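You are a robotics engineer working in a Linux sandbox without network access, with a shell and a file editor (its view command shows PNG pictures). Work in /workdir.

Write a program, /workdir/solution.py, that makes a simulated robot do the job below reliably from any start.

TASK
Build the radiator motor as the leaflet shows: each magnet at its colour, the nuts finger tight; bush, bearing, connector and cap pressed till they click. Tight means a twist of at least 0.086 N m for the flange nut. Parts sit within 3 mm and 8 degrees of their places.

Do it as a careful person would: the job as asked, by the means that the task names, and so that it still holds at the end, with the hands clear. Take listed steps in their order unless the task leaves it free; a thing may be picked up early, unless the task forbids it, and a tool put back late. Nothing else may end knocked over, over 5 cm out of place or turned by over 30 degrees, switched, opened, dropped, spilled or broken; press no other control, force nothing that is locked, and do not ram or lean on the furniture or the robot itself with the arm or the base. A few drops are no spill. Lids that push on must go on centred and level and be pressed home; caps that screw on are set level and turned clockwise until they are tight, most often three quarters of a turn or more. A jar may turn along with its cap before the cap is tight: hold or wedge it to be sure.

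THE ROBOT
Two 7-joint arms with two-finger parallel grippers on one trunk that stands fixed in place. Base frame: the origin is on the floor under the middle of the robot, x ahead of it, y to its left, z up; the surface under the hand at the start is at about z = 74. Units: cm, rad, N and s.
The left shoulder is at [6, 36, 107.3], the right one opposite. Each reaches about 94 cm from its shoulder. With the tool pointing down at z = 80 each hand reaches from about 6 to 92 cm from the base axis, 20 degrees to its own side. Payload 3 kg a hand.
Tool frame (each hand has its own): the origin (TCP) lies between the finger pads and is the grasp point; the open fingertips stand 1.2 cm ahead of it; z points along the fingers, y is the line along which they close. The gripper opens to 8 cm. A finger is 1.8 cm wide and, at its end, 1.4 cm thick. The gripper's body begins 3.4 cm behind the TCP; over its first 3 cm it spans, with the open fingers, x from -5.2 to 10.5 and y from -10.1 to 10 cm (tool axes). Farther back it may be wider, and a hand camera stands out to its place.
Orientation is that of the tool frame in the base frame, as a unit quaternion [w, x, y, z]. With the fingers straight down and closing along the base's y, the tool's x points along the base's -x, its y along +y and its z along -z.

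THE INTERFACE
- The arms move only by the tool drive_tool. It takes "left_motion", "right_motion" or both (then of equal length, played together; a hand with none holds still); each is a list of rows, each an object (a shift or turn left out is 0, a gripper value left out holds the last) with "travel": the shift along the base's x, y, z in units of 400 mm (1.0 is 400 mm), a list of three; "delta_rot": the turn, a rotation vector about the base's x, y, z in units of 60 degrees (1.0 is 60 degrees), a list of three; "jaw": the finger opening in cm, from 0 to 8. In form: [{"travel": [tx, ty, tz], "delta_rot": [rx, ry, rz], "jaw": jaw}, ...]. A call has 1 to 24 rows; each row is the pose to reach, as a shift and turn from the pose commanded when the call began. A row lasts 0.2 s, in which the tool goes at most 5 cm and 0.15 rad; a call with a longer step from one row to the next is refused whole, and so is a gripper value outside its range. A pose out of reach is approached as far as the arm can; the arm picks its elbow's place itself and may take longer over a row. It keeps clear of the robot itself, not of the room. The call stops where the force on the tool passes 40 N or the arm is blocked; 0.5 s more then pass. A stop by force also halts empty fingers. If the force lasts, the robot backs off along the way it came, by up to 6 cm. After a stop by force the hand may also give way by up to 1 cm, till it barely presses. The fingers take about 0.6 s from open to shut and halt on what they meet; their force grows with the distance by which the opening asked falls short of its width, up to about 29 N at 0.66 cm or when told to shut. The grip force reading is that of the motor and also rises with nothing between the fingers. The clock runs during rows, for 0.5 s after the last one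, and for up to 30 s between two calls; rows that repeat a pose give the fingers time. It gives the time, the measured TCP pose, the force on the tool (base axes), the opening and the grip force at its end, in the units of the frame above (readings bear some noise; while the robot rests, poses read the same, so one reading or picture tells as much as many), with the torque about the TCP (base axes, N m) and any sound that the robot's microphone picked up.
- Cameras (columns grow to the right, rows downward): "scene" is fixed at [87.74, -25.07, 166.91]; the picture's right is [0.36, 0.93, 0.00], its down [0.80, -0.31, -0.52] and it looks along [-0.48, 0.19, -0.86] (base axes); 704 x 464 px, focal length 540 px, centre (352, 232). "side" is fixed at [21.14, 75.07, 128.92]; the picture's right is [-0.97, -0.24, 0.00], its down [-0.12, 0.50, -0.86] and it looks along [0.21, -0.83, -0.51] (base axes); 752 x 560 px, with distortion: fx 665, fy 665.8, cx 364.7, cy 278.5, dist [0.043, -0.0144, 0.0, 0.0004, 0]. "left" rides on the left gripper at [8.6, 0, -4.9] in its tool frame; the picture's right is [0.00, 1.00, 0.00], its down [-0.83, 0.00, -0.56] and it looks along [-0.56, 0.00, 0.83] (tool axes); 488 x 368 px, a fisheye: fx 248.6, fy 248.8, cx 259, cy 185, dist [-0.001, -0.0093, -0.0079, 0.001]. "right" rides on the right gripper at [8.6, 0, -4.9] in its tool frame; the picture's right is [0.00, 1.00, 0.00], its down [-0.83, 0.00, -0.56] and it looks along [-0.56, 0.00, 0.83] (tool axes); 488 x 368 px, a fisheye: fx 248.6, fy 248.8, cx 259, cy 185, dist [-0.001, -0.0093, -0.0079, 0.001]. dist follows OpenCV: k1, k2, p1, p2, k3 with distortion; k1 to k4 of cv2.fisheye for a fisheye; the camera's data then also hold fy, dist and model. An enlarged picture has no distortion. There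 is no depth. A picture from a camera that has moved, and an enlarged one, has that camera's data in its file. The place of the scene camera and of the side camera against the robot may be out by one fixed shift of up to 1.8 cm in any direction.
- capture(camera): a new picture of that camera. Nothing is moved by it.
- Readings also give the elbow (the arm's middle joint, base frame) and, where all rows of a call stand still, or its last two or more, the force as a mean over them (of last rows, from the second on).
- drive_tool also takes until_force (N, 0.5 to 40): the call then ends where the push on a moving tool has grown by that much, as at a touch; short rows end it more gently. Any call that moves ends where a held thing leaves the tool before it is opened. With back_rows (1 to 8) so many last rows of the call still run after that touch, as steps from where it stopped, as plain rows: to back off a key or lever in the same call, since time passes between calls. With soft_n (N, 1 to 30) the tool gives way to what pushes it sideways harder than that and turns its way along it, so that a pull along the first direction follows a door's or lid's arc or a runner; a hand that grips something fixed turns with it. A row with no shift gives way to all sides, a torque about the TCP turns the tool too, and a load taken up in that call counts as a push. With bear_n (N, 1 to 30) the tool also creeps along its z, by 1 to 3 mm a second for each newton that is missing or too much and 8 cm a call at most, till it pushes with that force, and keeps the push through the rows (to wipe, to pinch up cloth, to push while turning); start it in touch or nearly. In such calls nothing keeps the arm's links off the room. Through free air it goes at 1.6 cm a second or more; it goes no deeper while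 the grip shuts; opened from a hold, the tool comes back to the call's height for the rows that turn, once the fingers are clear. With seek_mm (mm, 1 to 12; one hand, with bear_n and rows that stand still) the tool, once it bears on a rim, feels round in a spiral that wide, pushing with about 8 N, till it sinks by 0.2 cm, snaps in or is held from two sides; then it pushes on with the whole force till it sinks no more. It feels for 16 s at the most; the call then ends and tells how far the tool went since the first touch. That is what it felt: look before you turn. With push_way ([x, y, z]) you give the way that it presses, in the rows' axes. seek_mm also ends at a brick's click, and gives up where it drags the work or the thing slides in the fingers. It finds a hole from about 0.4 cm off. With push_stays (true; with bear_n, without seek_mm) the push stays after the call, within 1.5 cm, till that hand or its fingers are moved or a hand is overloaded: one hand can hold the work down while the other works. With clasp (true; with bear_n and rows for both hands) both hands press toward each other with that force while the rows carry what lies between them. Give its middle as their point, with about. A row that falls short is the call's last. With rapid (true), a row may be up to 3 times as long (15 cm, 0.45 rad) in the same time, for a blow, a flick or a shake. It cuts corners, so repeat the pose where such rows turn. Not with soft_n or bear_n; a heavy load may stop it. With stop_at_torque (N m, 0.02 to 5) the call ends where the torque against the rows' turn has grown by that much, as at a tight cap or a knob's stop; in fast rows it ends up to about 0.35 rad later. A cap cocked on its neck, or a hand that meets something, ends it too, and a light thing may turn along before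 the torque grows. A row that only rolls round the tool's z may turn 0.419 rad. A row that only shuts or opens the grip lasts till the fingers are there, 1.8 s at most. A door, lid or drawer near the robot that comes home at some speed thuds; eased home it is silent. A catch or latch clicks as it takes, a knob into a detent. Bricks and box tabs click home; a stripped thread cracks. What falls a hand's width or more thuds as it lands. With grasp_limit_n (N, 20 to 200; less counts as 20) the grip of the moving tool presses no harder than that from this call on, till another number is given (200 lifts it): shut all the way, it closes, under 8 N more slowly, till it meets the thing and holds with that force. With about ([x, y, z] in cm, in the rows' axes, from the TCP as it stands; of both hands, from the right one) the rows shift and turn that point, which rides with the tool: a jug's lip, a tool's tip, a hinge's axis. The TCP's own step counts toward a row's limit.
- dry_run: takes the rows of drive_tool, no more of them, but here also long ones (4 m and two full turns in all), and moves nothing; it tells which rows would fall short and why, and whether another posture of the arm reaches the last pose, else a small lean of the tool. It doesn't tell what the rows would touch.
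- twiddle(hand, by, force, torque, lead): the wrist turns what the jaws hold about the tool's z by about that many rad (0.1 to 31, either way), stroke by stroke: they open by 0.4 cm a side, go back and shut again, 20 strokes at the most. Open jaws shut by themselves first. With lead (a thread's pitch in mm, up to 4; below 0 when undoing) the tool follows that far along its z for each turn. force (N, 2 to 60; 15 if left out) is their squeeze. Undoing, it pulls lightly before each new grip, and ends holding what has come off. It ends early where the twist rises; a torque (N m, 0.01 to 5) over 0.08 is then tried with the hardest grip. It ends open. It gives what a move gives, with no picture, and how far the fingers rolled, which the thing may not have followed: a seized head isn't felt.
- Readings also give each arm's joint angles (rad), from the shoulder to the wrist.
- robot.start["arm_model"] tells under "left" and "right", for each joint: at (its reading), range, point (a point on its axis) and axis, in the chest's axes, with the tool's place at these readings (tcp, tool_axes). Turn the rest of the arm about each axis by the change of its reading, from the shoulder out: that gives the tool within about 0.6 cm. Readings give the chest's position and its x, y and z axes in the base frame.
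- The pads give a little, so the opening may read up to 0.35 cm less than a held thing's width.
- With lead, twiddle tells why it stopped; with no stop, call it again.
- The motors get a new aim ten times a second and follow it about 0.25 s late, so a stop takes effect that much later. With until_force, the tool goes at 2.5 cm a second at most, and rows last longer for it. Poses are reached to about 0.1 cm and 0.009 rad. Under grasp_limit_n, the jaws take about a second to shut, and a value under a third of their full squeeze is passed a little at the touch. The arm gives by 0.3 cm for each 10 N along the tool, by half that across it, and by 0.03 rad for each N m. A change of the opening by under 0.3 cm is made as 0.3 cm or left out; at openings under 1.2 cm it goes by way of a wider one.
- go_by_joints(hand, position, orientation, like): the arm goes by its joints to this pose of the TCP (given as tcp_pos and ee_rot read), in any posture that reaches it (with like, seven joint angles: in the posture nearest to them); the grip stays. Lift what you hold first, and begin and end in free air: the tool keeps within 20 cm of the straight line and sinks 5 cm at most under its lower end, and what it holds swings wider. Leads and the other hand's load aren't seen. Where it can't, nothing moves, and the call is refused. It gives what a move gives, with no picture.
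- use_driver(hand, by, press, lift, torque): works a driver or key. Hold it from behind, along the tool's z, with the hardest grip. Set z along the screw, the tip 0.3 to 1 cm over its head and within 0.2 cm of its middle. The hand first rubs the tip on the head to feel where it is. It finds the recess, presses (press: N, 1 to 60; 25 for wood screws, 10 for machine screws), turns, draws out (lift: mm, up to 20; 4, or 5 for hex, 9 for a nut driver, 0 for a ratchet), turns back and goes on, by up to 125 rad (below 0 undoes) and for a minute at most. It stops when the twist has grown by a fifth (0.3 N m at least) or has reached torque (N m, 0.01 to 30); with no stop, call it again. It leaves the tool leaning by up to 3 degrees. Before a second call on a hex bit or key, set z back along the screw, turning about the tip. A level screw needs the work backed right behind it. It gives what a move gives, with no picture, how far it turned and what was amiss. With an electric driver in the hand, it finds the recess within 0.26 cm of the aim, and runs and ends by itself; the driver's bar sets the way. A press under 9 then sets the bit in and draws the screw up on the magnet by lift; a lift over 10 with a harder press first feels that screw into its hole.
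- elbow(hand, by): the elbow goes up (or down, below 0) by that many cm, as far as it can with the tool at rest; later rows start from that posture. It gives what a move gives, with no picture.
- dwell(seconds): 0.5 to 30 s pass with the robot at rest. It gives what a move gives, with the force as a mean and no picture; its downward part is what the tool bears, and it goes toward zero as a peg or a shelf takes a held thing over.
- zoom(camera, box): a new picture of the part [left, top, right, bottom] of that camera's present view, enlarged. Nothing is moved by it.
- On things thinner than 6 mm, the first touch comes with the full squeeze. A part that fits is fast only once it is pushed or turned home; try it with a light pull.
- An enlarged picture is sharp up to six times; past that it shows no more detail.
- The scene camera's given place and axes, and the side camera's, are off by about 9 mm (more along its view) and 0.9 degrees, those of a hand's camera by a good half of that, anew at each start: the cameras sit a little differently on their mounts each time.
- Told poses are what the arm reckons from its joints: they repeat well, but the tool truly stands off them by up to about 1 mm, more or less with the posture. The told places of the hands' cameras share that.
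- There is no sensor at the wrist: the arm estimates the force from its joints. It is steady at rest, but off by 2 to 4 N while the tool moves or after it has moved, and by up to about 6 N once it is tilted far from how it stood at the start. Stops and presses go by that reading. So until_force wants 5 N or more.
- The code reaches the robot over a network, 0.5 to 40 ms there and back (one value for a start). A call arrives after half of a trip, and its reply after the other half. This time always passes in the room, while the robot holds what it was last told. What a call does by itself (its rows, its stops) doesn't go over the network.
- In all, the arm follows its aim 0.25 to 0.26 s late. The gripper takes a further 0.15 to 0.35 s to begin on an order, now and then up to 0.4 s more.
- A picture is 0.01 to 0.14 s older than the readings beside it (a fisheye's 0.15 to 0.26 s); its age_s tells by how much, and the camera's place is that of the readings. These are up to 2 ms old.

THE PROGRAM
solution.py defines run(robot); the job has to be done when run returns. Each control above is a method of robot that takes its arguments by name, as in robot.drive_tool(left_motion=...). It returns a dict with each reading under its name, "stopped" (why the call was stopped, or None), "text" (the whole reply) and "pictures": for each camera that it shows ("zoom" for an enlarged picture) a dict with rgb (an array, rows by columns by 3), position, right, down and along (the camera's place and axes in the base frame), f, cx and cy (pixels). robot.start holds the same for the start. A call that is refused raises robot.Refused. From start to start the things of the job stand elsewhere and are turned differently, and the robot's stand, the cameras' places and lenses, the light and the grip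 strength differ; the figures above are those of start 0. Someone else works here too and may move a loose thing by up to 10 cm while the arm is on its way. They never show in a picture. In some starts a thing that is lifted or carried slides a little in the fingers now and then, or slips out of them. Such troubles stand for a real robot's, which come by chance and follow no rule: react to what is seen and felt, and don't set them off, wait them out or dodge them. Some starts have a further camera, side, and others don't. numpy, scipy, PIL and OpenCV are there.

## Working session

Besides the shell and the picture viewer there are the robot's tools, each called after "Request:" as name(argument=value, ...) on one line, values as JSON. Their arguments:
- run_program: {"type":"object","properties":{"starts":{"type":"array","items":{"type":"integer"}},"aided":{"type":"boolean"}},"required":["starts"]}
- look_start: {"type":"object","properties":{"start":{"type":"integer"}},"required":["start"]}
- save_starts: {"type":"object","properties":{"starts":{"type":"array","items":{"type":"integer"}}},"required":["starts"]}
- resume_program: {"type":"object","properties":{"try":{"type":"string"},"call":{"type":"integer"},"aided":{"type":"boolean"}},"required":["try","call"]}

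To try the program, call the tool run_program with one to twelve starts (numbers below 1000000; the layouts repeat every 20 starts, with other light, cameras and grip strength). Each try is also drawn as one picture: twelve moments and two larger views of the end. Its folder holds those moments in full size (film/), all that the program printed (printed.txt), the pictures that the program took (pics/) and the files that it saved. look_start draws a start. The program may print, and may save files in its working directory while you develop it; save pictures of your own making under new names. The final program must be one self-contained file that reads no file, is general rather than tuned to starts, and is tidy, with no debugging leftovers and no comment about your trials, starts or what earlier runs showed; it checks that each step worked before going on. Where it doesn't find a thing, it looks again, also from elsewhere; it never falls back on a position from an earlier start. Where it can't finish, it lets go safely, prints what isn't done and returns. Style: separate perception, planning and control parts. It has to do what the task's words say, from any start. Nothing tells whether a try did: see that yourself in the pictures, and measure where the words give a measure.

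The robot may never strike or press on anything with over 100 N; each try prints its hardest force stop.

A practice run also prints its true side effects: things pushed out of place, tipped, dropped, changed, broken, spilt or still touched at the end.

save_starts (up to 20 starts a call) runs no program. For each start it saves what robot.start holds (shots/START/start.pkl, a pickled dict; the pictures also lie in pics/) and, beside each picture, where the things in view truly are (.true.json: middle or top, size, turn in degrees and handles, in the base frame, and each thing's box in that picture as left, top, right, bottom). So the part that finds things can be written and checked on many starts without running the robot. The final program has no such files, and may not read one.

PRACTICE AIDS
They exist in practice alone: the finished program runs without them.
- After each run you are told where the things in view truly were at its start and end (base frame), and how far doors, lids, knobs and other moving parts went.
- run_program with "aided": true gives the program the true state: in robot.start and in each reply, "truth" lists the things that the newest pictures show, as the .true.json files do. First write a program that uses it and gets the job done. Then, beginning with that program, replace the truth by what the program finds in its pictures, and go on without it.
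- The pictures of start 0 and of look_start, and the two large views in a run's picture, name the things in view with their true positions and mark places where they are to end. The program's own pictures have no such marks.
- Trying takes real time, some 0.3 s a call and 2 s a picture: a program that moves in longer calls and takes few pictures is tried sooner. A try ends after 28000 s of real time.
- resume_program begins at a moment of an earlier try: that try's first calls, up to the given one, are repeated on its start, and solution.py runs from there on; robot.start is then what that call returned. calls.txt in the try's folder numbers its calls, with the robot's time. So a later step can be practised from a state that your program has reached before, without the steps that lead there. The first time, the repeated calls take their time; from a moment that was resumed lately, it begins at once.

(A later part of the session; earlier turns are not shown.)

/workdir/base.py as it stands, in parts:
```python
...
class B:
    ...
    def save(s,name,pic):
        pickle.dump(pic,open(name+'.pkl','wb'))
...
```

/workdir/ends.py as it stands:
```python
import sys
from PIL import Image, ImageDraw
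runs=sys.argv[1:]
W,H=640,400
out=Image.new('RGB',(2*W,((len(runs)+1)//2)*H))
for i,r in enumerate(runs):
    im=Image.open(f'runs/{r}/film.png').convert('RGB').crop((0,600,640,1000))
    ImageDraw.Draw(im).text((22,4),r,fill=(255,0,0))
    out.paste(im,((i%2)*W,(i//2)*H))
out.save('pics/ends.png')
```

Request:
run_program(starts=[200,202,207,210,213,219])

```text
start 200: the program ran to its end; ended at 2233 s after 1081 calls; force stops 0; side effects: none; picture: runs/036_start200/film.png
truly, at the start (base frame, cm): red field magnet middle [43.3, 31.3, 76.3], turned 77.0 degrees; blue field magnet middle [40.6, 22.5, 76.3], turned -90.0 degrees; red field magnet middle [32.8, 13.8, 74.7], turned 10.0 degrees; blue field magnet middle [31.9, 20.0, 75.4], turned -147.0 degrees; rewound armature middle [33.7, -7.0, 77.5], turned -2.0 degrees; brush plate middle [54.5, 13.5, 75.7], turned -90.0 degrees; carbon brush middle [57.2, -32.5, 75.4], turned -75.0 degrees; carbon brush middle [34.4, -0.4, 75.1], turned 177.0 degrees; carbon brush middle [63.6, -17.1, 75.4], turned -68.0 degrees; carbon brush middle [53.6, -22.2, 75.4], turned 164.0 degrees; nylon spacer middle [31.3, -32.4, 74.3], turned -118.0 degrees; motor end shield middle [59.5, 30.0, 75.7], turned -64.0 degrees; bronze bush middle [37.6, -40.8, 74.5], turned 112.0 degrees; shaft bearing middle [63.8, -29.0, 75.3], turned 56.0 degrees; flange nut middle [39.1, -18.0, 75.3], turned -90.0 degrees; flange nut middle [30.8, -19.7, 74.4], turned 4.0 degrees
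truly, at the end (base frame, cm): red field magnet middle [52.1, 2.1, 77.5], turned 90.0 degrees; blue field magnet middle [48.1, -2.0, 77.5], turned 179.0 degrees; red field magnet middle [52.1, -6.0, 77.5], turned -90.0 degrees; blue field magnet middle [56.1, -2.0, 77.5], turned 0.0 degrees; rewound armature middle [52.1, -2.0, 78.8], turned -17.0 degrees; brush plate middle [51.1, -2.0, 80.1], turned -90.0 degrees; carbon brush middle [54.7, -1.9, 80.1], turned -180.0 degrees; carbon brush middle [52.1, -4.5, 80.1], turned -90.0 degrees; carbon brush middle [49.6, -1.9, 80.1], turned 1.0 degrees; carbon brush middle [52.2, 0.6, 80.1], turned -90.0 degrees; nylon spacer middle [52.1, -2.0, 81.0], turned -43.0 degrees; motor end shield middle [52.0, -1.9, 81.7], turned -90.0 degrees; bronze bush middle [52.1, -2.0, 75.8], turned 168.0 degrees; shaft bearing middle [52.1, -2.0, 81.8], turned 88.0 degrees; flange nut middle [56.0, -6.6, 81.6], turned -84.0 degrees; flange nut middle [47.5, 1.9, 81.6], turned 59.0 degrees
Fitted: bush.
Fitted: red magnet.
Fitted: red magnet.
Fitted: blue magnet.
The blue magnet has to be taken again: the left arm was stopped: stopped in row 5 (left hand): the held thing left the tool; the commanded pose is now the measured one.
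The blue magnet has to be taken again: the left arm was stopped: stopped in row 4 (left hand): the held thing left the tool; the commanded pose is now the measured one.
Fitted: blue magnet.
Fitted: armature.
Fitted: plate.
Fitted: brush.
Fitted: brush.
Fitted: brush.
Fitted: brush.
Fitted: spacer.
Fitted: bearing.
The shield did not go in: the left arm was stopped: stopped in row 6 (left hand): the held thing left the tool; the commanded pose is now the measured one.
Fitted: shield.
Fitted: nut.
Fitted: nut.
Fitted: nut.
Fitted: nut.
Fitted: cap.
Fitted: connector.

start 202: the program ran to its end; ended at 2000 s after 901 calls; force stops 0; side effects: none; picture: runs/036_start202/film.png
truly, at the start (base frame, cm): red field magnet middle [46.1, 31.7, 76.3], turned 81.0 degrees; blue field magnet middle [40.6, 22.5, 76.3], turned -90.0 degrees; red field magnet middle [40.6, 10.5, 76.3], turned -90.0 degrees; blue field magnet middle [32.4, 11.7, 74.6], turned -16.0 degrees; rewound armature middle [33.6, 0.6, 77.5], turned -64.0 degrees; brush plate middle [54.5, 13.5, 75.7], turned -90.0 degrees; carbon brush middle [38.8, -37.0, 75.4], turned -77.0 degrees; carbon brush middle [50.2, -35.1, 75.4], turned 90.0 degrees; carbon brush middle [51.0, -21.5, 75.4], turned 133.0 degrees; carbon brush middle [43.9, -15.4, 75.4], turned 19.0 degrees; nylon spacer middle [32.0, -44.9, 74.3], turned 117.0 degrees; motor end shield middle [63.0, 27.6, 75.7], turned 152.0 degrees; bronze bush middle [42.8, -21.7, 75.4], turned -89.0 degrees; shaft bearing middle [48.5, -42.1, 74.4], turned -125.0 degrees; flange nut middle [39.1, -18.0, 75.3], turned -90.0 degrees; flange nut middle [31.8, -19.0, 74.4], turned 136.0 degrees
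truly, at the end (base frame, cm): red field magnet middle [52.1, 2.1, 77.5], turned 90.0 degrees; blue field magnet middle [48.1, -2.0, 77.5], turned -180.0 degrees; red field magnet middle [52.1, -6.0, 77.5], turned -90.0 degrees; blue field magnet middle [56.2, -1.9, 77.5], turned 0.0 degrees; rewound armature middle [52.1, -2.0, 78.8], turned -64.0 degrees; brush plate middle [51.0, -1.9, 80.1], turned -90.0 degrees; carbon brush middle [49.6, -1.9, 80.1], turned 179.0 degrees; carbon brush middle [54.7, -1.9, 80.1], turned 0.0 degrees; carbon brush middle [52.1, -4.5, 80.1], turned 90.0 degrees; carbon brush middle [52.1, 0.6, 80.1], turned 90.0 degrees; nylon spacer middle [52.1, -2.0, 81.0], turned -154.0 degrees; motor end shield middle [52.0, -2.0, 81.7], turned -90.0 degrees; bronze bush middle [52.1, -2.0, 75.8], turned -50.0 degrees; shaft bearing middle [52.1, -2.0, 81.8], turned -81.0 degrees; flange nut middle [56.0, -6.6, 81.6], turned -88.0 degrees; flange nut middle [47.5, 1.9, 81.6], turned 115.0 degrees
Fitted: bush.
Fitted: red magnet.
Fitted: red magnet.
Fitted: blue magnet.
Fitted: blue magnet.
Fitted: armature.
Fitted: plate.
Fitted: brush.
Fitted: brush.
Fitted: brush.
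Fitted: brush.
Fitted: spacer.
Fitted: bearing.
Fitted: shield.
Fitted: nut.
Fitted: nut.
Fitted: nut.
Fitted: nut.
Fitted: cap.
Fitted: connector.

start 207: the program ran to its end; ended at 2056 s after 923 calls; force stops 0; side effects: none; picture: runs/036_start207/film.png
truly, at the start (base frame, cm): red field magnet middle [30.8, 45.1, 76.0], turned -169.0 degrees; blue field magnet middle [35.6, 32.5, 76.3], turned -90.0 degrees; red field magnet middle [26.7, 21.8, 75.4], turned 140.0 degrees; blue field magnet middle [32.4, 22.6, 76.3], turned 28.0 degrees; rewound armature middle [51.1, -8.0, 78.4], turned -90.0 degrees; brush plate middle [49.5, 23.5, 75.7], turned -90.0 degrees; carbon brush middle [30.2, -25.0, 75.4], turned 76.0 degrees; carbon brush middle [56.7, -27.2, 75.4], turned -174.0 degrees; carbon brush middle [26.9, -4.7, 74.5], turned -179.0 degrees; carbon brush middle [37.8, -21.3, 75.4], turned 6.0 degrees; nylon spacer middle [42.4, -12.4, 75.2], turned -109.0 degrees; motor end shield middle [53.6, 39.0, 75.7], turned -63.0 degrees; bronze bush middle [58.2, -12.7, 75.4], turned 171.0 degrees; shaft bearing middle [26.9, -0.5, 74.4], turned 80.0 degrees; flange nut middle [34.1, -8.0, 75.3], turned -90.0 degrees; flange nut middle [30.9, -14.1, 75.3], turned 154.0 degrees
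truly, at the end (base frame, cm): red field magnet middle [47.1, 12.0, 77.5], turned 89.0 degrees; blue field magnet middle [43.1, 8.0, 77.5], turned 180.0 degrees; red field magnet middle [47.1, 3.9, 77.5], turned -89.0 degrees; blue field magnet middle [51.2, 8.0, 77.5], turned 0.0 degrees; rewound armature middle [47.1, 8.0, 78.8], turned -75.0 degrees; brush plate middle [46.0, 8.0, 80.1], turned -90.0 degrees; carbon brush middle [49.7, 8.0, 80.1], turned 179.0 degrees; carbon brush middle [44.6, 8.0, 80.1], turned 0.0 degrees; carbon brush middle [47.1, 5.5, 80.1], turned 89.0 degrees; carbon brush middle [47.2, 10.5, 80.1], turned 90.0 degrees; nylon spacer middle [47.1, 8.0, 81.0], turned -95.0 degrees; motor end shield middle [46.9, 8.0, 81.7], turned -90.0 degrees; bronze bush middle [47.1, 8.0, 75.8], turned 169.0 degrees; shaft bearing middle [47.1, 8.0, 81.8], turned 78.0 degrees; flange nut middle [50.9, 12.6, 81.6], turned -128.0 degrees; flange nut middle [42.5, 4.2, 81.6], turned 175.0 degrees
Fitted: bush.
Fitted: red magnet.
Fitted: red magnet.
Fitted: blue magnet.
Fitted: blue magnet.
Fitted: armature.
Fitted: plate.
Fitted: brush.
Fitted: brush.
Fitted: brush.
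Fitted: brush.
Fitted: spacer.
Fitted: bearing.
Fitted: shield.
Fitted: nut.
Fitted: nut.
Fitted: nut.
Fitted: nut.
Fitted: cap.
Fitted: connector.

start 210: the program ran to its end; ended at 2053 s after 924 calls; force stops 0; side effects: none; picture: runs/036_start210/film.png
truly, at the start (base frame, cm): red field magnet middle [32.8, 48.7, 75.4], turned 116.0 degrees; blue field magnet middle [35.6, 32.5, 76.3], turned -90.0 degrees; red field magnet middle [26.7, 16.9, 75.4], turned -16.0 degrees; blue field magnet middle [31.7, 25.4, 76.3], turned 130.0 degrees; rewound armature middle [39.6, -37.2, 77.5], turned -176.0 degrees; brush plate middle [49.5, 23.5, 75.7], turned -90.0 degrees; carbon brush middle [34.7, 7.1, 75.4], turned -93.0 degrees; carbon brush middle [33.2, 2.2, 75.4], turned -160.0 degrees; carbon brush middle [47.3, -9.1, 75.4], turned -64.0 degrees; carbon brush middle [52.4, -12.3, 75.4], turned 63.0 degrees; nylon spacer middle [37.9, -5.9, 75.2], turned 147.0 degrees; motor end shield middle [50.3, 40.4, 75.7], turned 170.0 degrees; bronze bush middle [31.5, -17.7, 75.4], turned 161.0 degrees; shaft bearing middle [60.6, -26.6, 74.4], turned -56.0 degrees; flange nut middle [34.1, -8.0, 75.3], turned -90.0 degrees; flange nut middle [26.4, -13.8, 74.4], turned -54.0 degrees
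truly, at the end (base frame, cm): red field magnet middle [47.1, 12.1, 77.6], turned 91.0 degrees; blue field magnet middle [43.0, 8.0, 77.5], turned -179.0 degrees; red field magnet middle [47.1, 4.0, 77.5], turned -90.0 degrees; blue field magnet middle [51.1, 8.0, 77.5], turned 0.0 degrees; rewound armature middle [47.1, 8.0, 78.8], turned -131.0 degrees; brush plate middle [46.0, 8.0, 80.1], turned -90.0 degrees; carbon brush middle [49.6, 8.0, 80.1], turned -180.0 degrees; carbon brush middle [47.1, 5.5, 80.1], turned 90.0 degrees; carbon brush middle [44.6, 8.0, 80.1], turned 0.0 degrees; carbon brush middle [47.1, 10.6, 80.1], turned 90.0 degrees; nylon spacer middle [47.1, 8.0, 81.0], turned 148.0 degrees; motor end shield middle [46.9, 8.0, 81.7], turned -90.0 degrees; bronze bush middle [47.1, 8.0, 75.8], turned 166.0 degrees; shaft bearing middle [47.1, 8.0, 81.8], turned 34.0 degrees; flange nut middle [50.9, 12.6, 81.6], turned -68.0 degrees; flange nut middle [51.0, 3.4, 81.6], turned -74.0 degrees
The bush has to be taken again: the bush is not where it was.
Fitted: bush.
Fitted: red magnet.
Fitted: red magnet.
Fitted: blue magnet.
Fitted: blue magnet.
Fitted: armature.
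Fitted: plate.
Fitted: brush.
Fitted: brush.
Fitted: brush.
Fitted: brush.
Fitted: spacer.
Fitted: bearing.
Fitted: shield.
Fitted: nut.
Fitted: nut.
Fitted: nut.
Fitted: nut.
Fitted: cap.
Fitted: connector.

start 213: the program ran to its end; ended at 2017 s after 929 calls; force stops 0; side effects: none; picture: runs/036_start213/film.png
truly, at the start (base frame, cm): red field magnet middle [45.4, 31.6, 76.3], turned 115.0 degrees; blue field magnet middle [40.6, 22.5, 76.3], turned -90.0 degrees; red field magnet middle [38.1, 3.8, 76.3], turned 78.0 degrees; blue field magnet middle [32.5, 21.2, 75.4], turned 158.0 degrees; rewound armature middle [60.9, -14.8, 78.3], turned -27.0 degrees; brush plate middle [56.4, 12.1, 75.7], turned 93.0 degrees; carbon brush middle [31.6, 0.3, 74.5], turned -147.0 degrees; carbon brush middle [38.7, -28.2, 75.4], turned 123.0 degrees; carbon brush middle [31.8, -15.6, 74.5], turned 71.0 degrees; carbon brush middle [64.9, -39.1, 74.5], turned 17.0 degrees; nylon spacer middle [31.6, -22.3, 74.3], turned -92.0 degrees; motor end shield middle [62.7, 28.2, 75.7], turned 160.0 degrees; bronze bush middle [42.6, -26.9, 75.4], turned -85.0 degrees; shaft bearing middle [58.3, -44.6, 74.4], turned 60.0 degrees; flange nut middle [39.1, -18.0, 75.3], turned -90.0 degrees; flange nut middle [42.4, -22.3, 75.3], turned -114.0 degrees
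truly, at the end (base frame, cm): red field magnet middle [52.1, -6.0, 77.6], turned -90.0 degrees; blue field magnet middle [48.1, -1.9, 77.5], turned 180.0 degrees; red field magnet middle [52.1, 2.1, 77.6], turned 90.0 degrees; blue field magnet middle [56.1, -2.0, 77.5], turned 0.0 degrees; rewound armature middle [52.1, -2.0, 78.8], turned 9.0 degrees; brush plate middle [51.1, -2.0, 80.1], turned -90.0 degrees; carbon brush middle [52.2, -4.5, 80.1], turned -90.0 degrees; carbon brush middle [54.7, -1.9, 80.2], turned 0.0 degrees; carbon brush middle [52.1, 0.6, 80.1], turned 90.0 degrees; carbon brush middle [49.7, -2.0, 80.1], turned -1.0 degrees; nylon spacer middle [52.1, -2.0, 81.0], turned -60.0 degrees; motor end shield middle [52.0, -2.0, 81.7], turned -90.0 degrees; bronze bush middle [52.1, -2.0, 75.8], turned -54.0 degrees; shaft bearing middle [52.1, -2.0, 81.8], turned 105.0 degrees; flange nut middle [56.0, -6.6, 81.6], turned -86.0 degrees; flange nut middle [47.5, 1.9, 81.6], turned -64.0 degrees
Fitted: bush.
Fitted: red magnet.
Fitted: red magnet.
Fitted: blue magnet.
Fitted: blue magnet.
Fitted: armature.
Fitted: plate.
Fitted: brush.
Fitted: brush.
The brush has to be taken again: the brush is not where it was.
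Fitted: brush.
Fitted: brush.
Fitted: spacer.
Fitted: bearing.
Fitted: shield.
Fitted: nut.
Fitted: nut.
Fitted: nut.
Fitted: nut.
Fitted: cap.
Fitted: connector.

start 219: the program ran to its end; ended at 2041 s after 893 calls; force stops 0; side effects: none; picture: runs/036_start219/film.png
truly, at the start (base frame, cm): red field magnet middle [38.9, 31.0, 74.6], turned -24.0 degrees; blue field magnet middle [40.6, 17.5, 76.3], turned -90.0 degrees; red field magnet middle [40.6, 5.5, 76.3], turned -90.0 degrees; blue field magnet middle [37.2, 13.9, 76.3], turned 91.0 degrees; rewound armature middle [44.7, -50.6, 77.5], turned 174.0 degrees; brush plate middle [54.5, 8.5, 75.7], turned -90.0 degrees; carbon brush middle [64.6, -33.4, 75.2], turned -37.0 degrees; carbon brush middle [66.5, -49.3, 74.5], turned -130.0 degrees; carbon brush middle [62.1, -29.1, 75.4], turned -104.0 degrees; carbon brush middle [32.1, -19.4, 74.5], turned -30.0 degrees; nylon spacer middle [61.9, -38.8, 75.2], turned -109.0 degrees; motor end shield middle [56.0, 30.0, 75.5], turned 7.0 degrees; bronze bush middle [58.8, -48.5, 74.5], turned 152.0 degrees; shaft bearing middle [44.8, -31.0, 75.3], turned -62.0 degrees; flange nut middle [39.1, -23.0, 75.3], turned -90.0 degrees; flange nut middle [31.8, -31.0, 74.4], turned 171.0 degrees
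truly, at the end (base frame, cm): red field magnet middle [52.1, -2.9, 77.5], turned 90.0 degrees; blue field magnet middle [48.1, -7.0, 77.5], turned 180.0 degrees; red field magnet middle [52.1, -11.0, 77.5], turned -89.0 degrees; blue field magnet middle [56.2, -7.0, 77.5], turned 1.0 degrees; rewound armature middle [52.1, -7.0, 78.8], turned -141.0 degrees; brush plate middle [51.0, -7.1, 80.1], turned -90.0 degrees; carbon brush middle [49.6, -7.1, 80.1], turned -179.0 degrees; carbon brush middle [54.7, -7.1, 80.1], turned -180.0 degrees; carbon brush middle [52.2, -9.6, 80.1], turned -91.0 degrees; carbon brush middle [52.1, -4.5, 80.1], turned -90.0 degrees; nylon spacer middle [52.1, -7.0, 81.0], turned -79.0 degrees; motor end shield middle [52.0, -7.1, 81.7], turned -90.0 degrees; bronze bush middle [52.1, -7.0, 75.8], turned -147.0 degrees; shaft bearing middle [52.1, -7.0, 81.8], turned -31.0 degrees; flange nut middle [47.6, -10.9, 81.6], turned -88.0 degrees; flange nut middle [56.0, -2.4, 81.6], turned -149.0 degrees
Fitted: bush.
Fitted: red magnet.
Fitted: red magnet.
Fitted: blue magnet.
Fitted: blue magnet.
Fitted: armature.
Fitted: plate.
Fitted: brush.
Fitted: brush.
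Fitted: brush.
Fitted: brush.
Fitted: spacer.
Fitted: bearing.
Fitted: shield.
Fitted: nut.
Fitted: nut.
Fitted: nut.
Fitted: nut.
The cap has to be taken again: the fingers did not close on it as planned.
Fitted: cap.
The connector has to be taken again: the connector is not where it was.
Fitted: connector.
```

```bash
cd /workdir && python3 ends.py 036_start200 036_start202 036_start207 036_start210 036_start213 036_start219; for r in runs/035_* runs/036_*; do echo $r $(grep -c '^Fitted' $r/printed.txt) $(grep -ci 'no click\|could not\|not done' $r/printed.txt) $(grep -c 'left the tool' $r/printed.txt) $(cmp $r/solution.py solution.py && echo same); done; ls runs/036_start219/pics | tail -8; ls runs/036_start219/film; sed -n 2595,2702p solution.py
```

```text
runs/035_start203 20 0 0 same
runs/035_start206 20 0 0 same
runs/035_start209 20 0 0 same
runs/035_start211 20 0 0 same
runs/035_start214 20 0 5 same
runs/035_start217 20 0 0 same
runs/036_start200 20 0 3 same
runs/036_start202 20 0 0 same
runs/036_start207 20 0 0 same
runs/036_start210 20 0 0 same
runs/036_start213 20 0 0 same
runs/036_start219 20 0 0 same
929_zoom.json
929_zoom.png
940_zoom.json
940_zoom.png
941_zoom.json
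941_zoom.png
954_zoom.json
954_zoom.png
00_0s.png
01_61s.png
02_105s.png
03_195s.png
04_307s.png
05_424s.png
06_654s.png
07_849s.png
08_1091s.png
09_1439s.png
10_1705s.png
11_2041s.png
                return seat, index, trip
        raise Trouble("the hand has no room at the seat")

    def fasten(self, hold, seat):
        """Lowers the held part into its seat and lets go; returns whether it clicked or was felt to go tight."""
        snaps = self.crew.link.snaps
        seated = self.engage(hold, seat)
        if hold.thing.kind == "nut":
            return self.tighten(hold, seated)
        if hold.thing.kind in SNAP_FITS:
            return self.snap_in(hold, seated, snaps)
        self.handler.let_go(4.5)
        return False

    def snap_in(self, hold, seated, snaps):
        """Presses the held part ever harder till a click is added to that count; returns whether one was."""
        arm, link = hold.arm, self.crew.link
        for force in (12, 21, 28):
            arm.press(force)
            if link.snaps > snaps:
                break
        self.handler.let_go(4.5)
        if link.snaps == snaps:
            self.push_home(arm, hold.thing, seated, snaps)
        if link.snaps == snaps:
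            print(f"No click was heard from the {hold.thing.name}.")
        return link.snaps > snaps

    def engage(self, hold, seat):
        """Lowers the held part till it has entered its seat; returns the seat's pose as this arm sees it."""
        arm, way = hold.arm, WAYS[hold.thing.kind]
        for k, (x, y) in enumerate(self.PROBES):
            if k < 2 or not hold.intact:
                self.scout.see_held(hold)
                seated = self.scout.see_motor(arm, hold.thing.shape, hold.pose)[1] @ seat
            lowest = shifted(hold.tool_for(self.bench.housing @ seat), way.release * Z)
            if self.crew.space(arm).room(lowest, hold.grip.width) < -0.1:
                raise Trouble("it has slid too far in the fingers")
            tool = hold.tool_for(seated) @ pose((x, y, 0))
            if way.aside:
                outward = 0.3 * bearing(heading((seated - self.bench.housing)[:3, 3]))
                arm.settle(shifted(tool, outward + (way.entry + 0.25) * Z), 0.1, 2)
                arm.creep((way.aside - (arm.tool - tool)[2, 3]) * Z, 0.8)
            arm.settle(shifted(tool, (way.entry + 0.25 if way.aside is None else (arm.tool - tool)[2, 3]) * Z))
            arm.creep(((tool - arm.tool)[2, 3] + way.release - 0.08) * Z, 1.0 if way.entry > 2 else 0.6)
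            height = (arm.tool - tool)[2, 3]
            if height < way.engaged:
                return seated
            arm.move(shifted(tool, (way.entry + 0.6) * Z))
        raise Trouble("it stays on the edge of its seat")

    def push_home(self, arm, thing, seated, snaps):
        """Presses on a part with the fingertips till it clicks."""
        tool = pose(apply(seated, (thing.shape.points[:, 2].max() + TIP) * Z), attitude(arm.yaw))
        arm.move(shifted(tool, 3 * Z), jaw=1.3 if thing.kind == "bearing" else 0)
        arm.move(shifted(tool, 1.3 * Z))
        arm.creep(-1.4 * Z, 0.8)
        arm.press(20)
        arm.press(30)
        if self.crew.link.snaps == snaps:
            arm.creep(-0.25 * Z, 0.5, 12)
        arm.relieve()
        arm.move(shifted(tool, 4 * Z))
        arm.grip(5)

    def tighten(self, hold, seated):
        """Runs the nut down its stud, easing it back if it jams on the way; returns whether it went tight."""
        arm = hold.arm
        arm.relieve()
        arm.grip(hold.grip.opened)
        height, tight, wrist_roll = (hold.pose - seated)[2, 3], False, arm.angles[6]
        for _ in range(6):
            height, stop = self.turn_nut(arm, seated, height, 25, self.TWISTS[0])
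            if "twist" in stop and height > 0.3:
                height, stop = self.turn_nut(arm, seated, height, -4, self.TWISTS[1])
            elif "twist" in stop:
                self.turn_nut(arm, seated, height, 2, self.TWISTS[1])
                tight = True
            if tight or "hold nothing" in stop:
                break
        arm.move(shifted(arm.tool, 4.5 * Z))
        arm.unwind(wrist_roll)
        if "hold nothing" in stop:
            raise Gone("it has come off its stud")
        self.handler.hold = None
        if not tight:
            print("A nut could not be felt to go tight.")
        return tight

    def turn_nut(self, arm, seated, height, by, twist):
        """Turns a nut that stands that high over its seat; returns its new height and why the turning stopped."""
        place = apply(seated, (GRIPS["nut"][0].tool[2, 3] + max(height, 0.1)) * Z)
        arm.settle(pose(place, attitude(arm.yaw)))
        reply = self.crew.link.call("twiddle", hand=arm.side, by=by, force=15, torque=twist,
                                    lead=np.sign(by) * 10 * self.THREAD_PITCH)
        height -= np.sign(by) * self.THREAD_PITCH * abs(reply["fingers rolled"]) / (2 * np.pi)
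        if by < 0:
            arm.grip(GRIPS["nut"][0].opened)
        return height, reply["stopped"] or ""


def run(robot):
    builder = Builder(robot)
    try:
        builder.build()
    except Exception as error:  # whatever ends the job early, the hands are still freed and the rest is reported
        print(f"Stopped: {error}. Not fitted: {', '.join(builder.left_over())}.")
    builder.withdraw()
```

View /workdir/pics/ends.png

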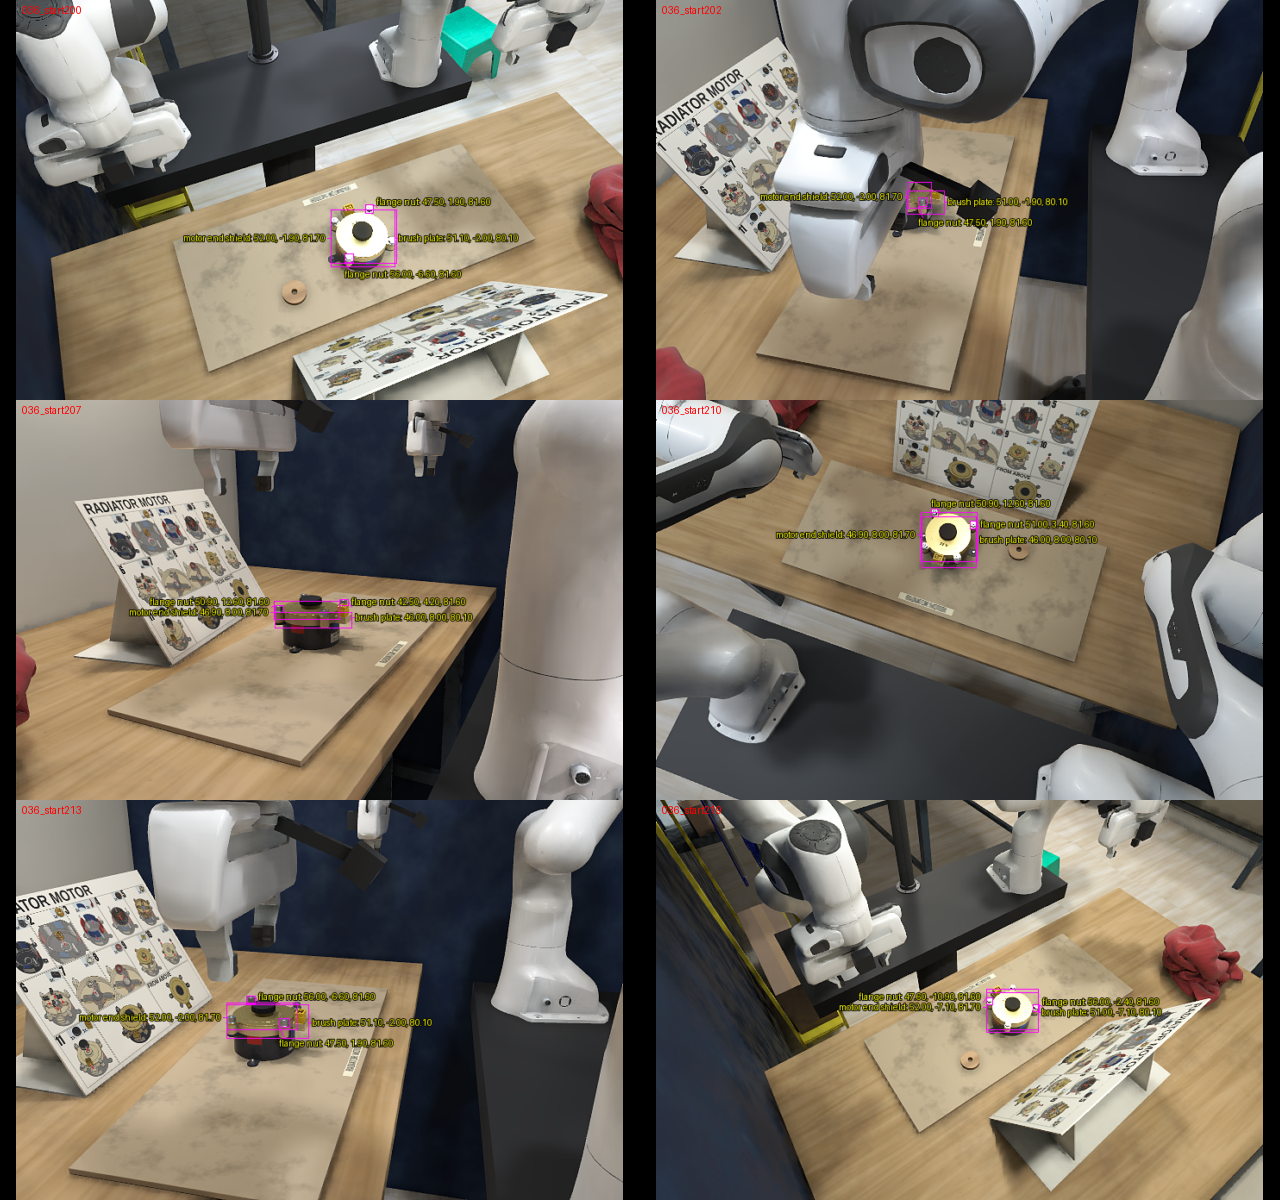

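```bash
cd /workdir && python3 - <<'E'
import glob,re
from PIL import Image, ImageDraw
runs=sorted(glob.glob('runs/036_*'))
W,H=520,420
out=Image.new('RGB',(3*W,2*H))
for i,r in enumerate(runs):
    f=sorted(glob.glob(r+'/pics/*_zoom.png'),key=lambda s:int(re.findall(r'(\d+)_zoom',s)[0]))[-1]
    im=Image.open(f).convert('RGB'); im.thumbnail((W,H))
    ImageDraw.Draw(im).text((4,4),r,fill=(255,0,0))
    out.paste(im,((i%3)*W,(i//3)*H))
out.save('pics/last.png')
E
grep -n "TWISTS =" solution.py; grep -n "open(\|pickle\|truth\|imwrite\|note(" solution.py; md5sum solution.py
```

```text
2521:    TWISTS = (0.13, 0.15)  # N m, to run a nut down and to make sure of it
f9f680ed7f8b91f9c20197e872bb32c6  solution.py
```

View /workdir/pics/last.png

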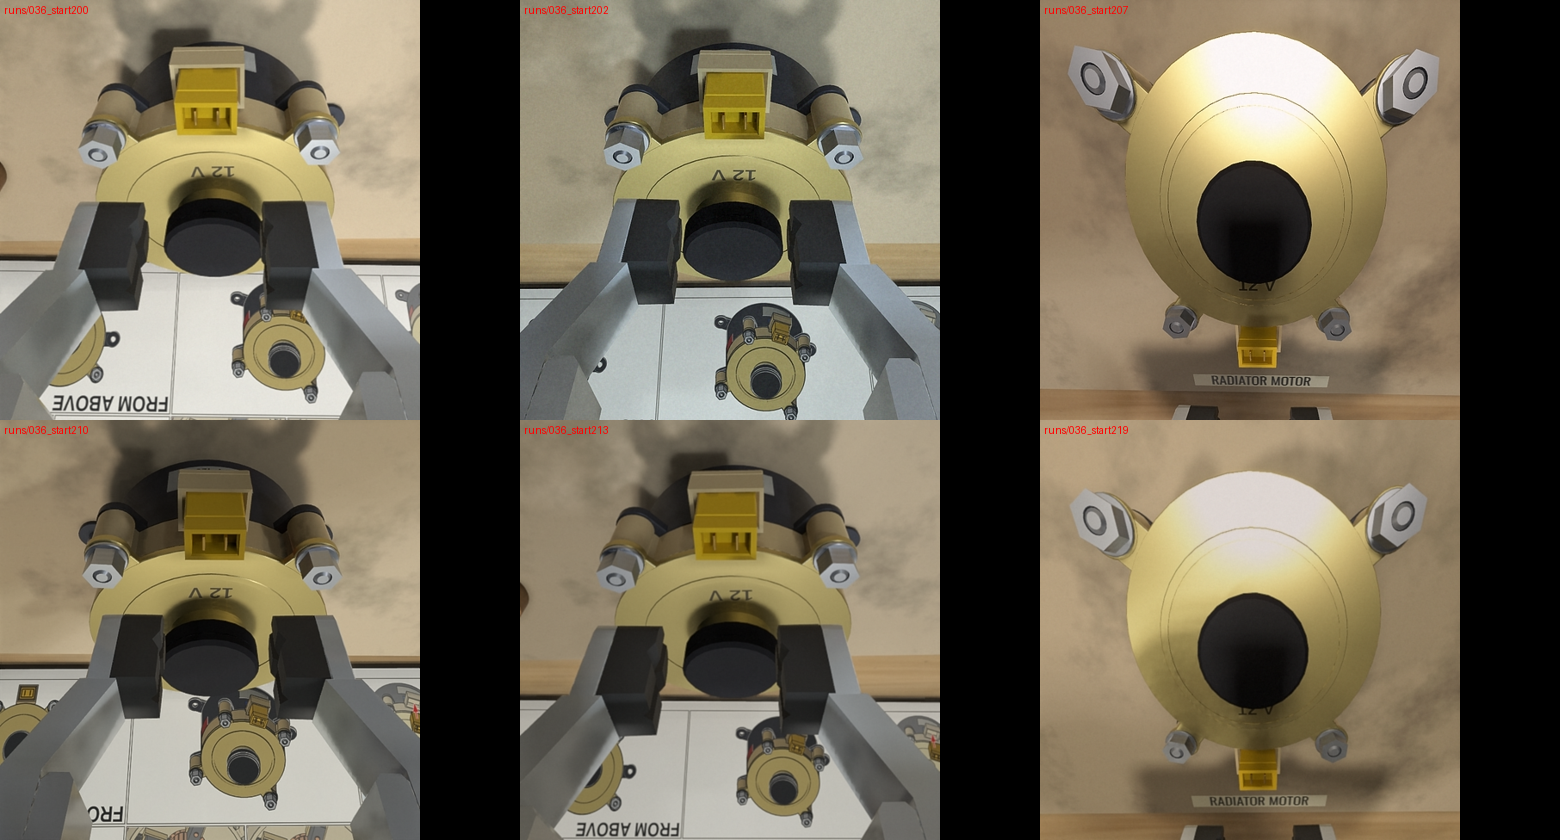

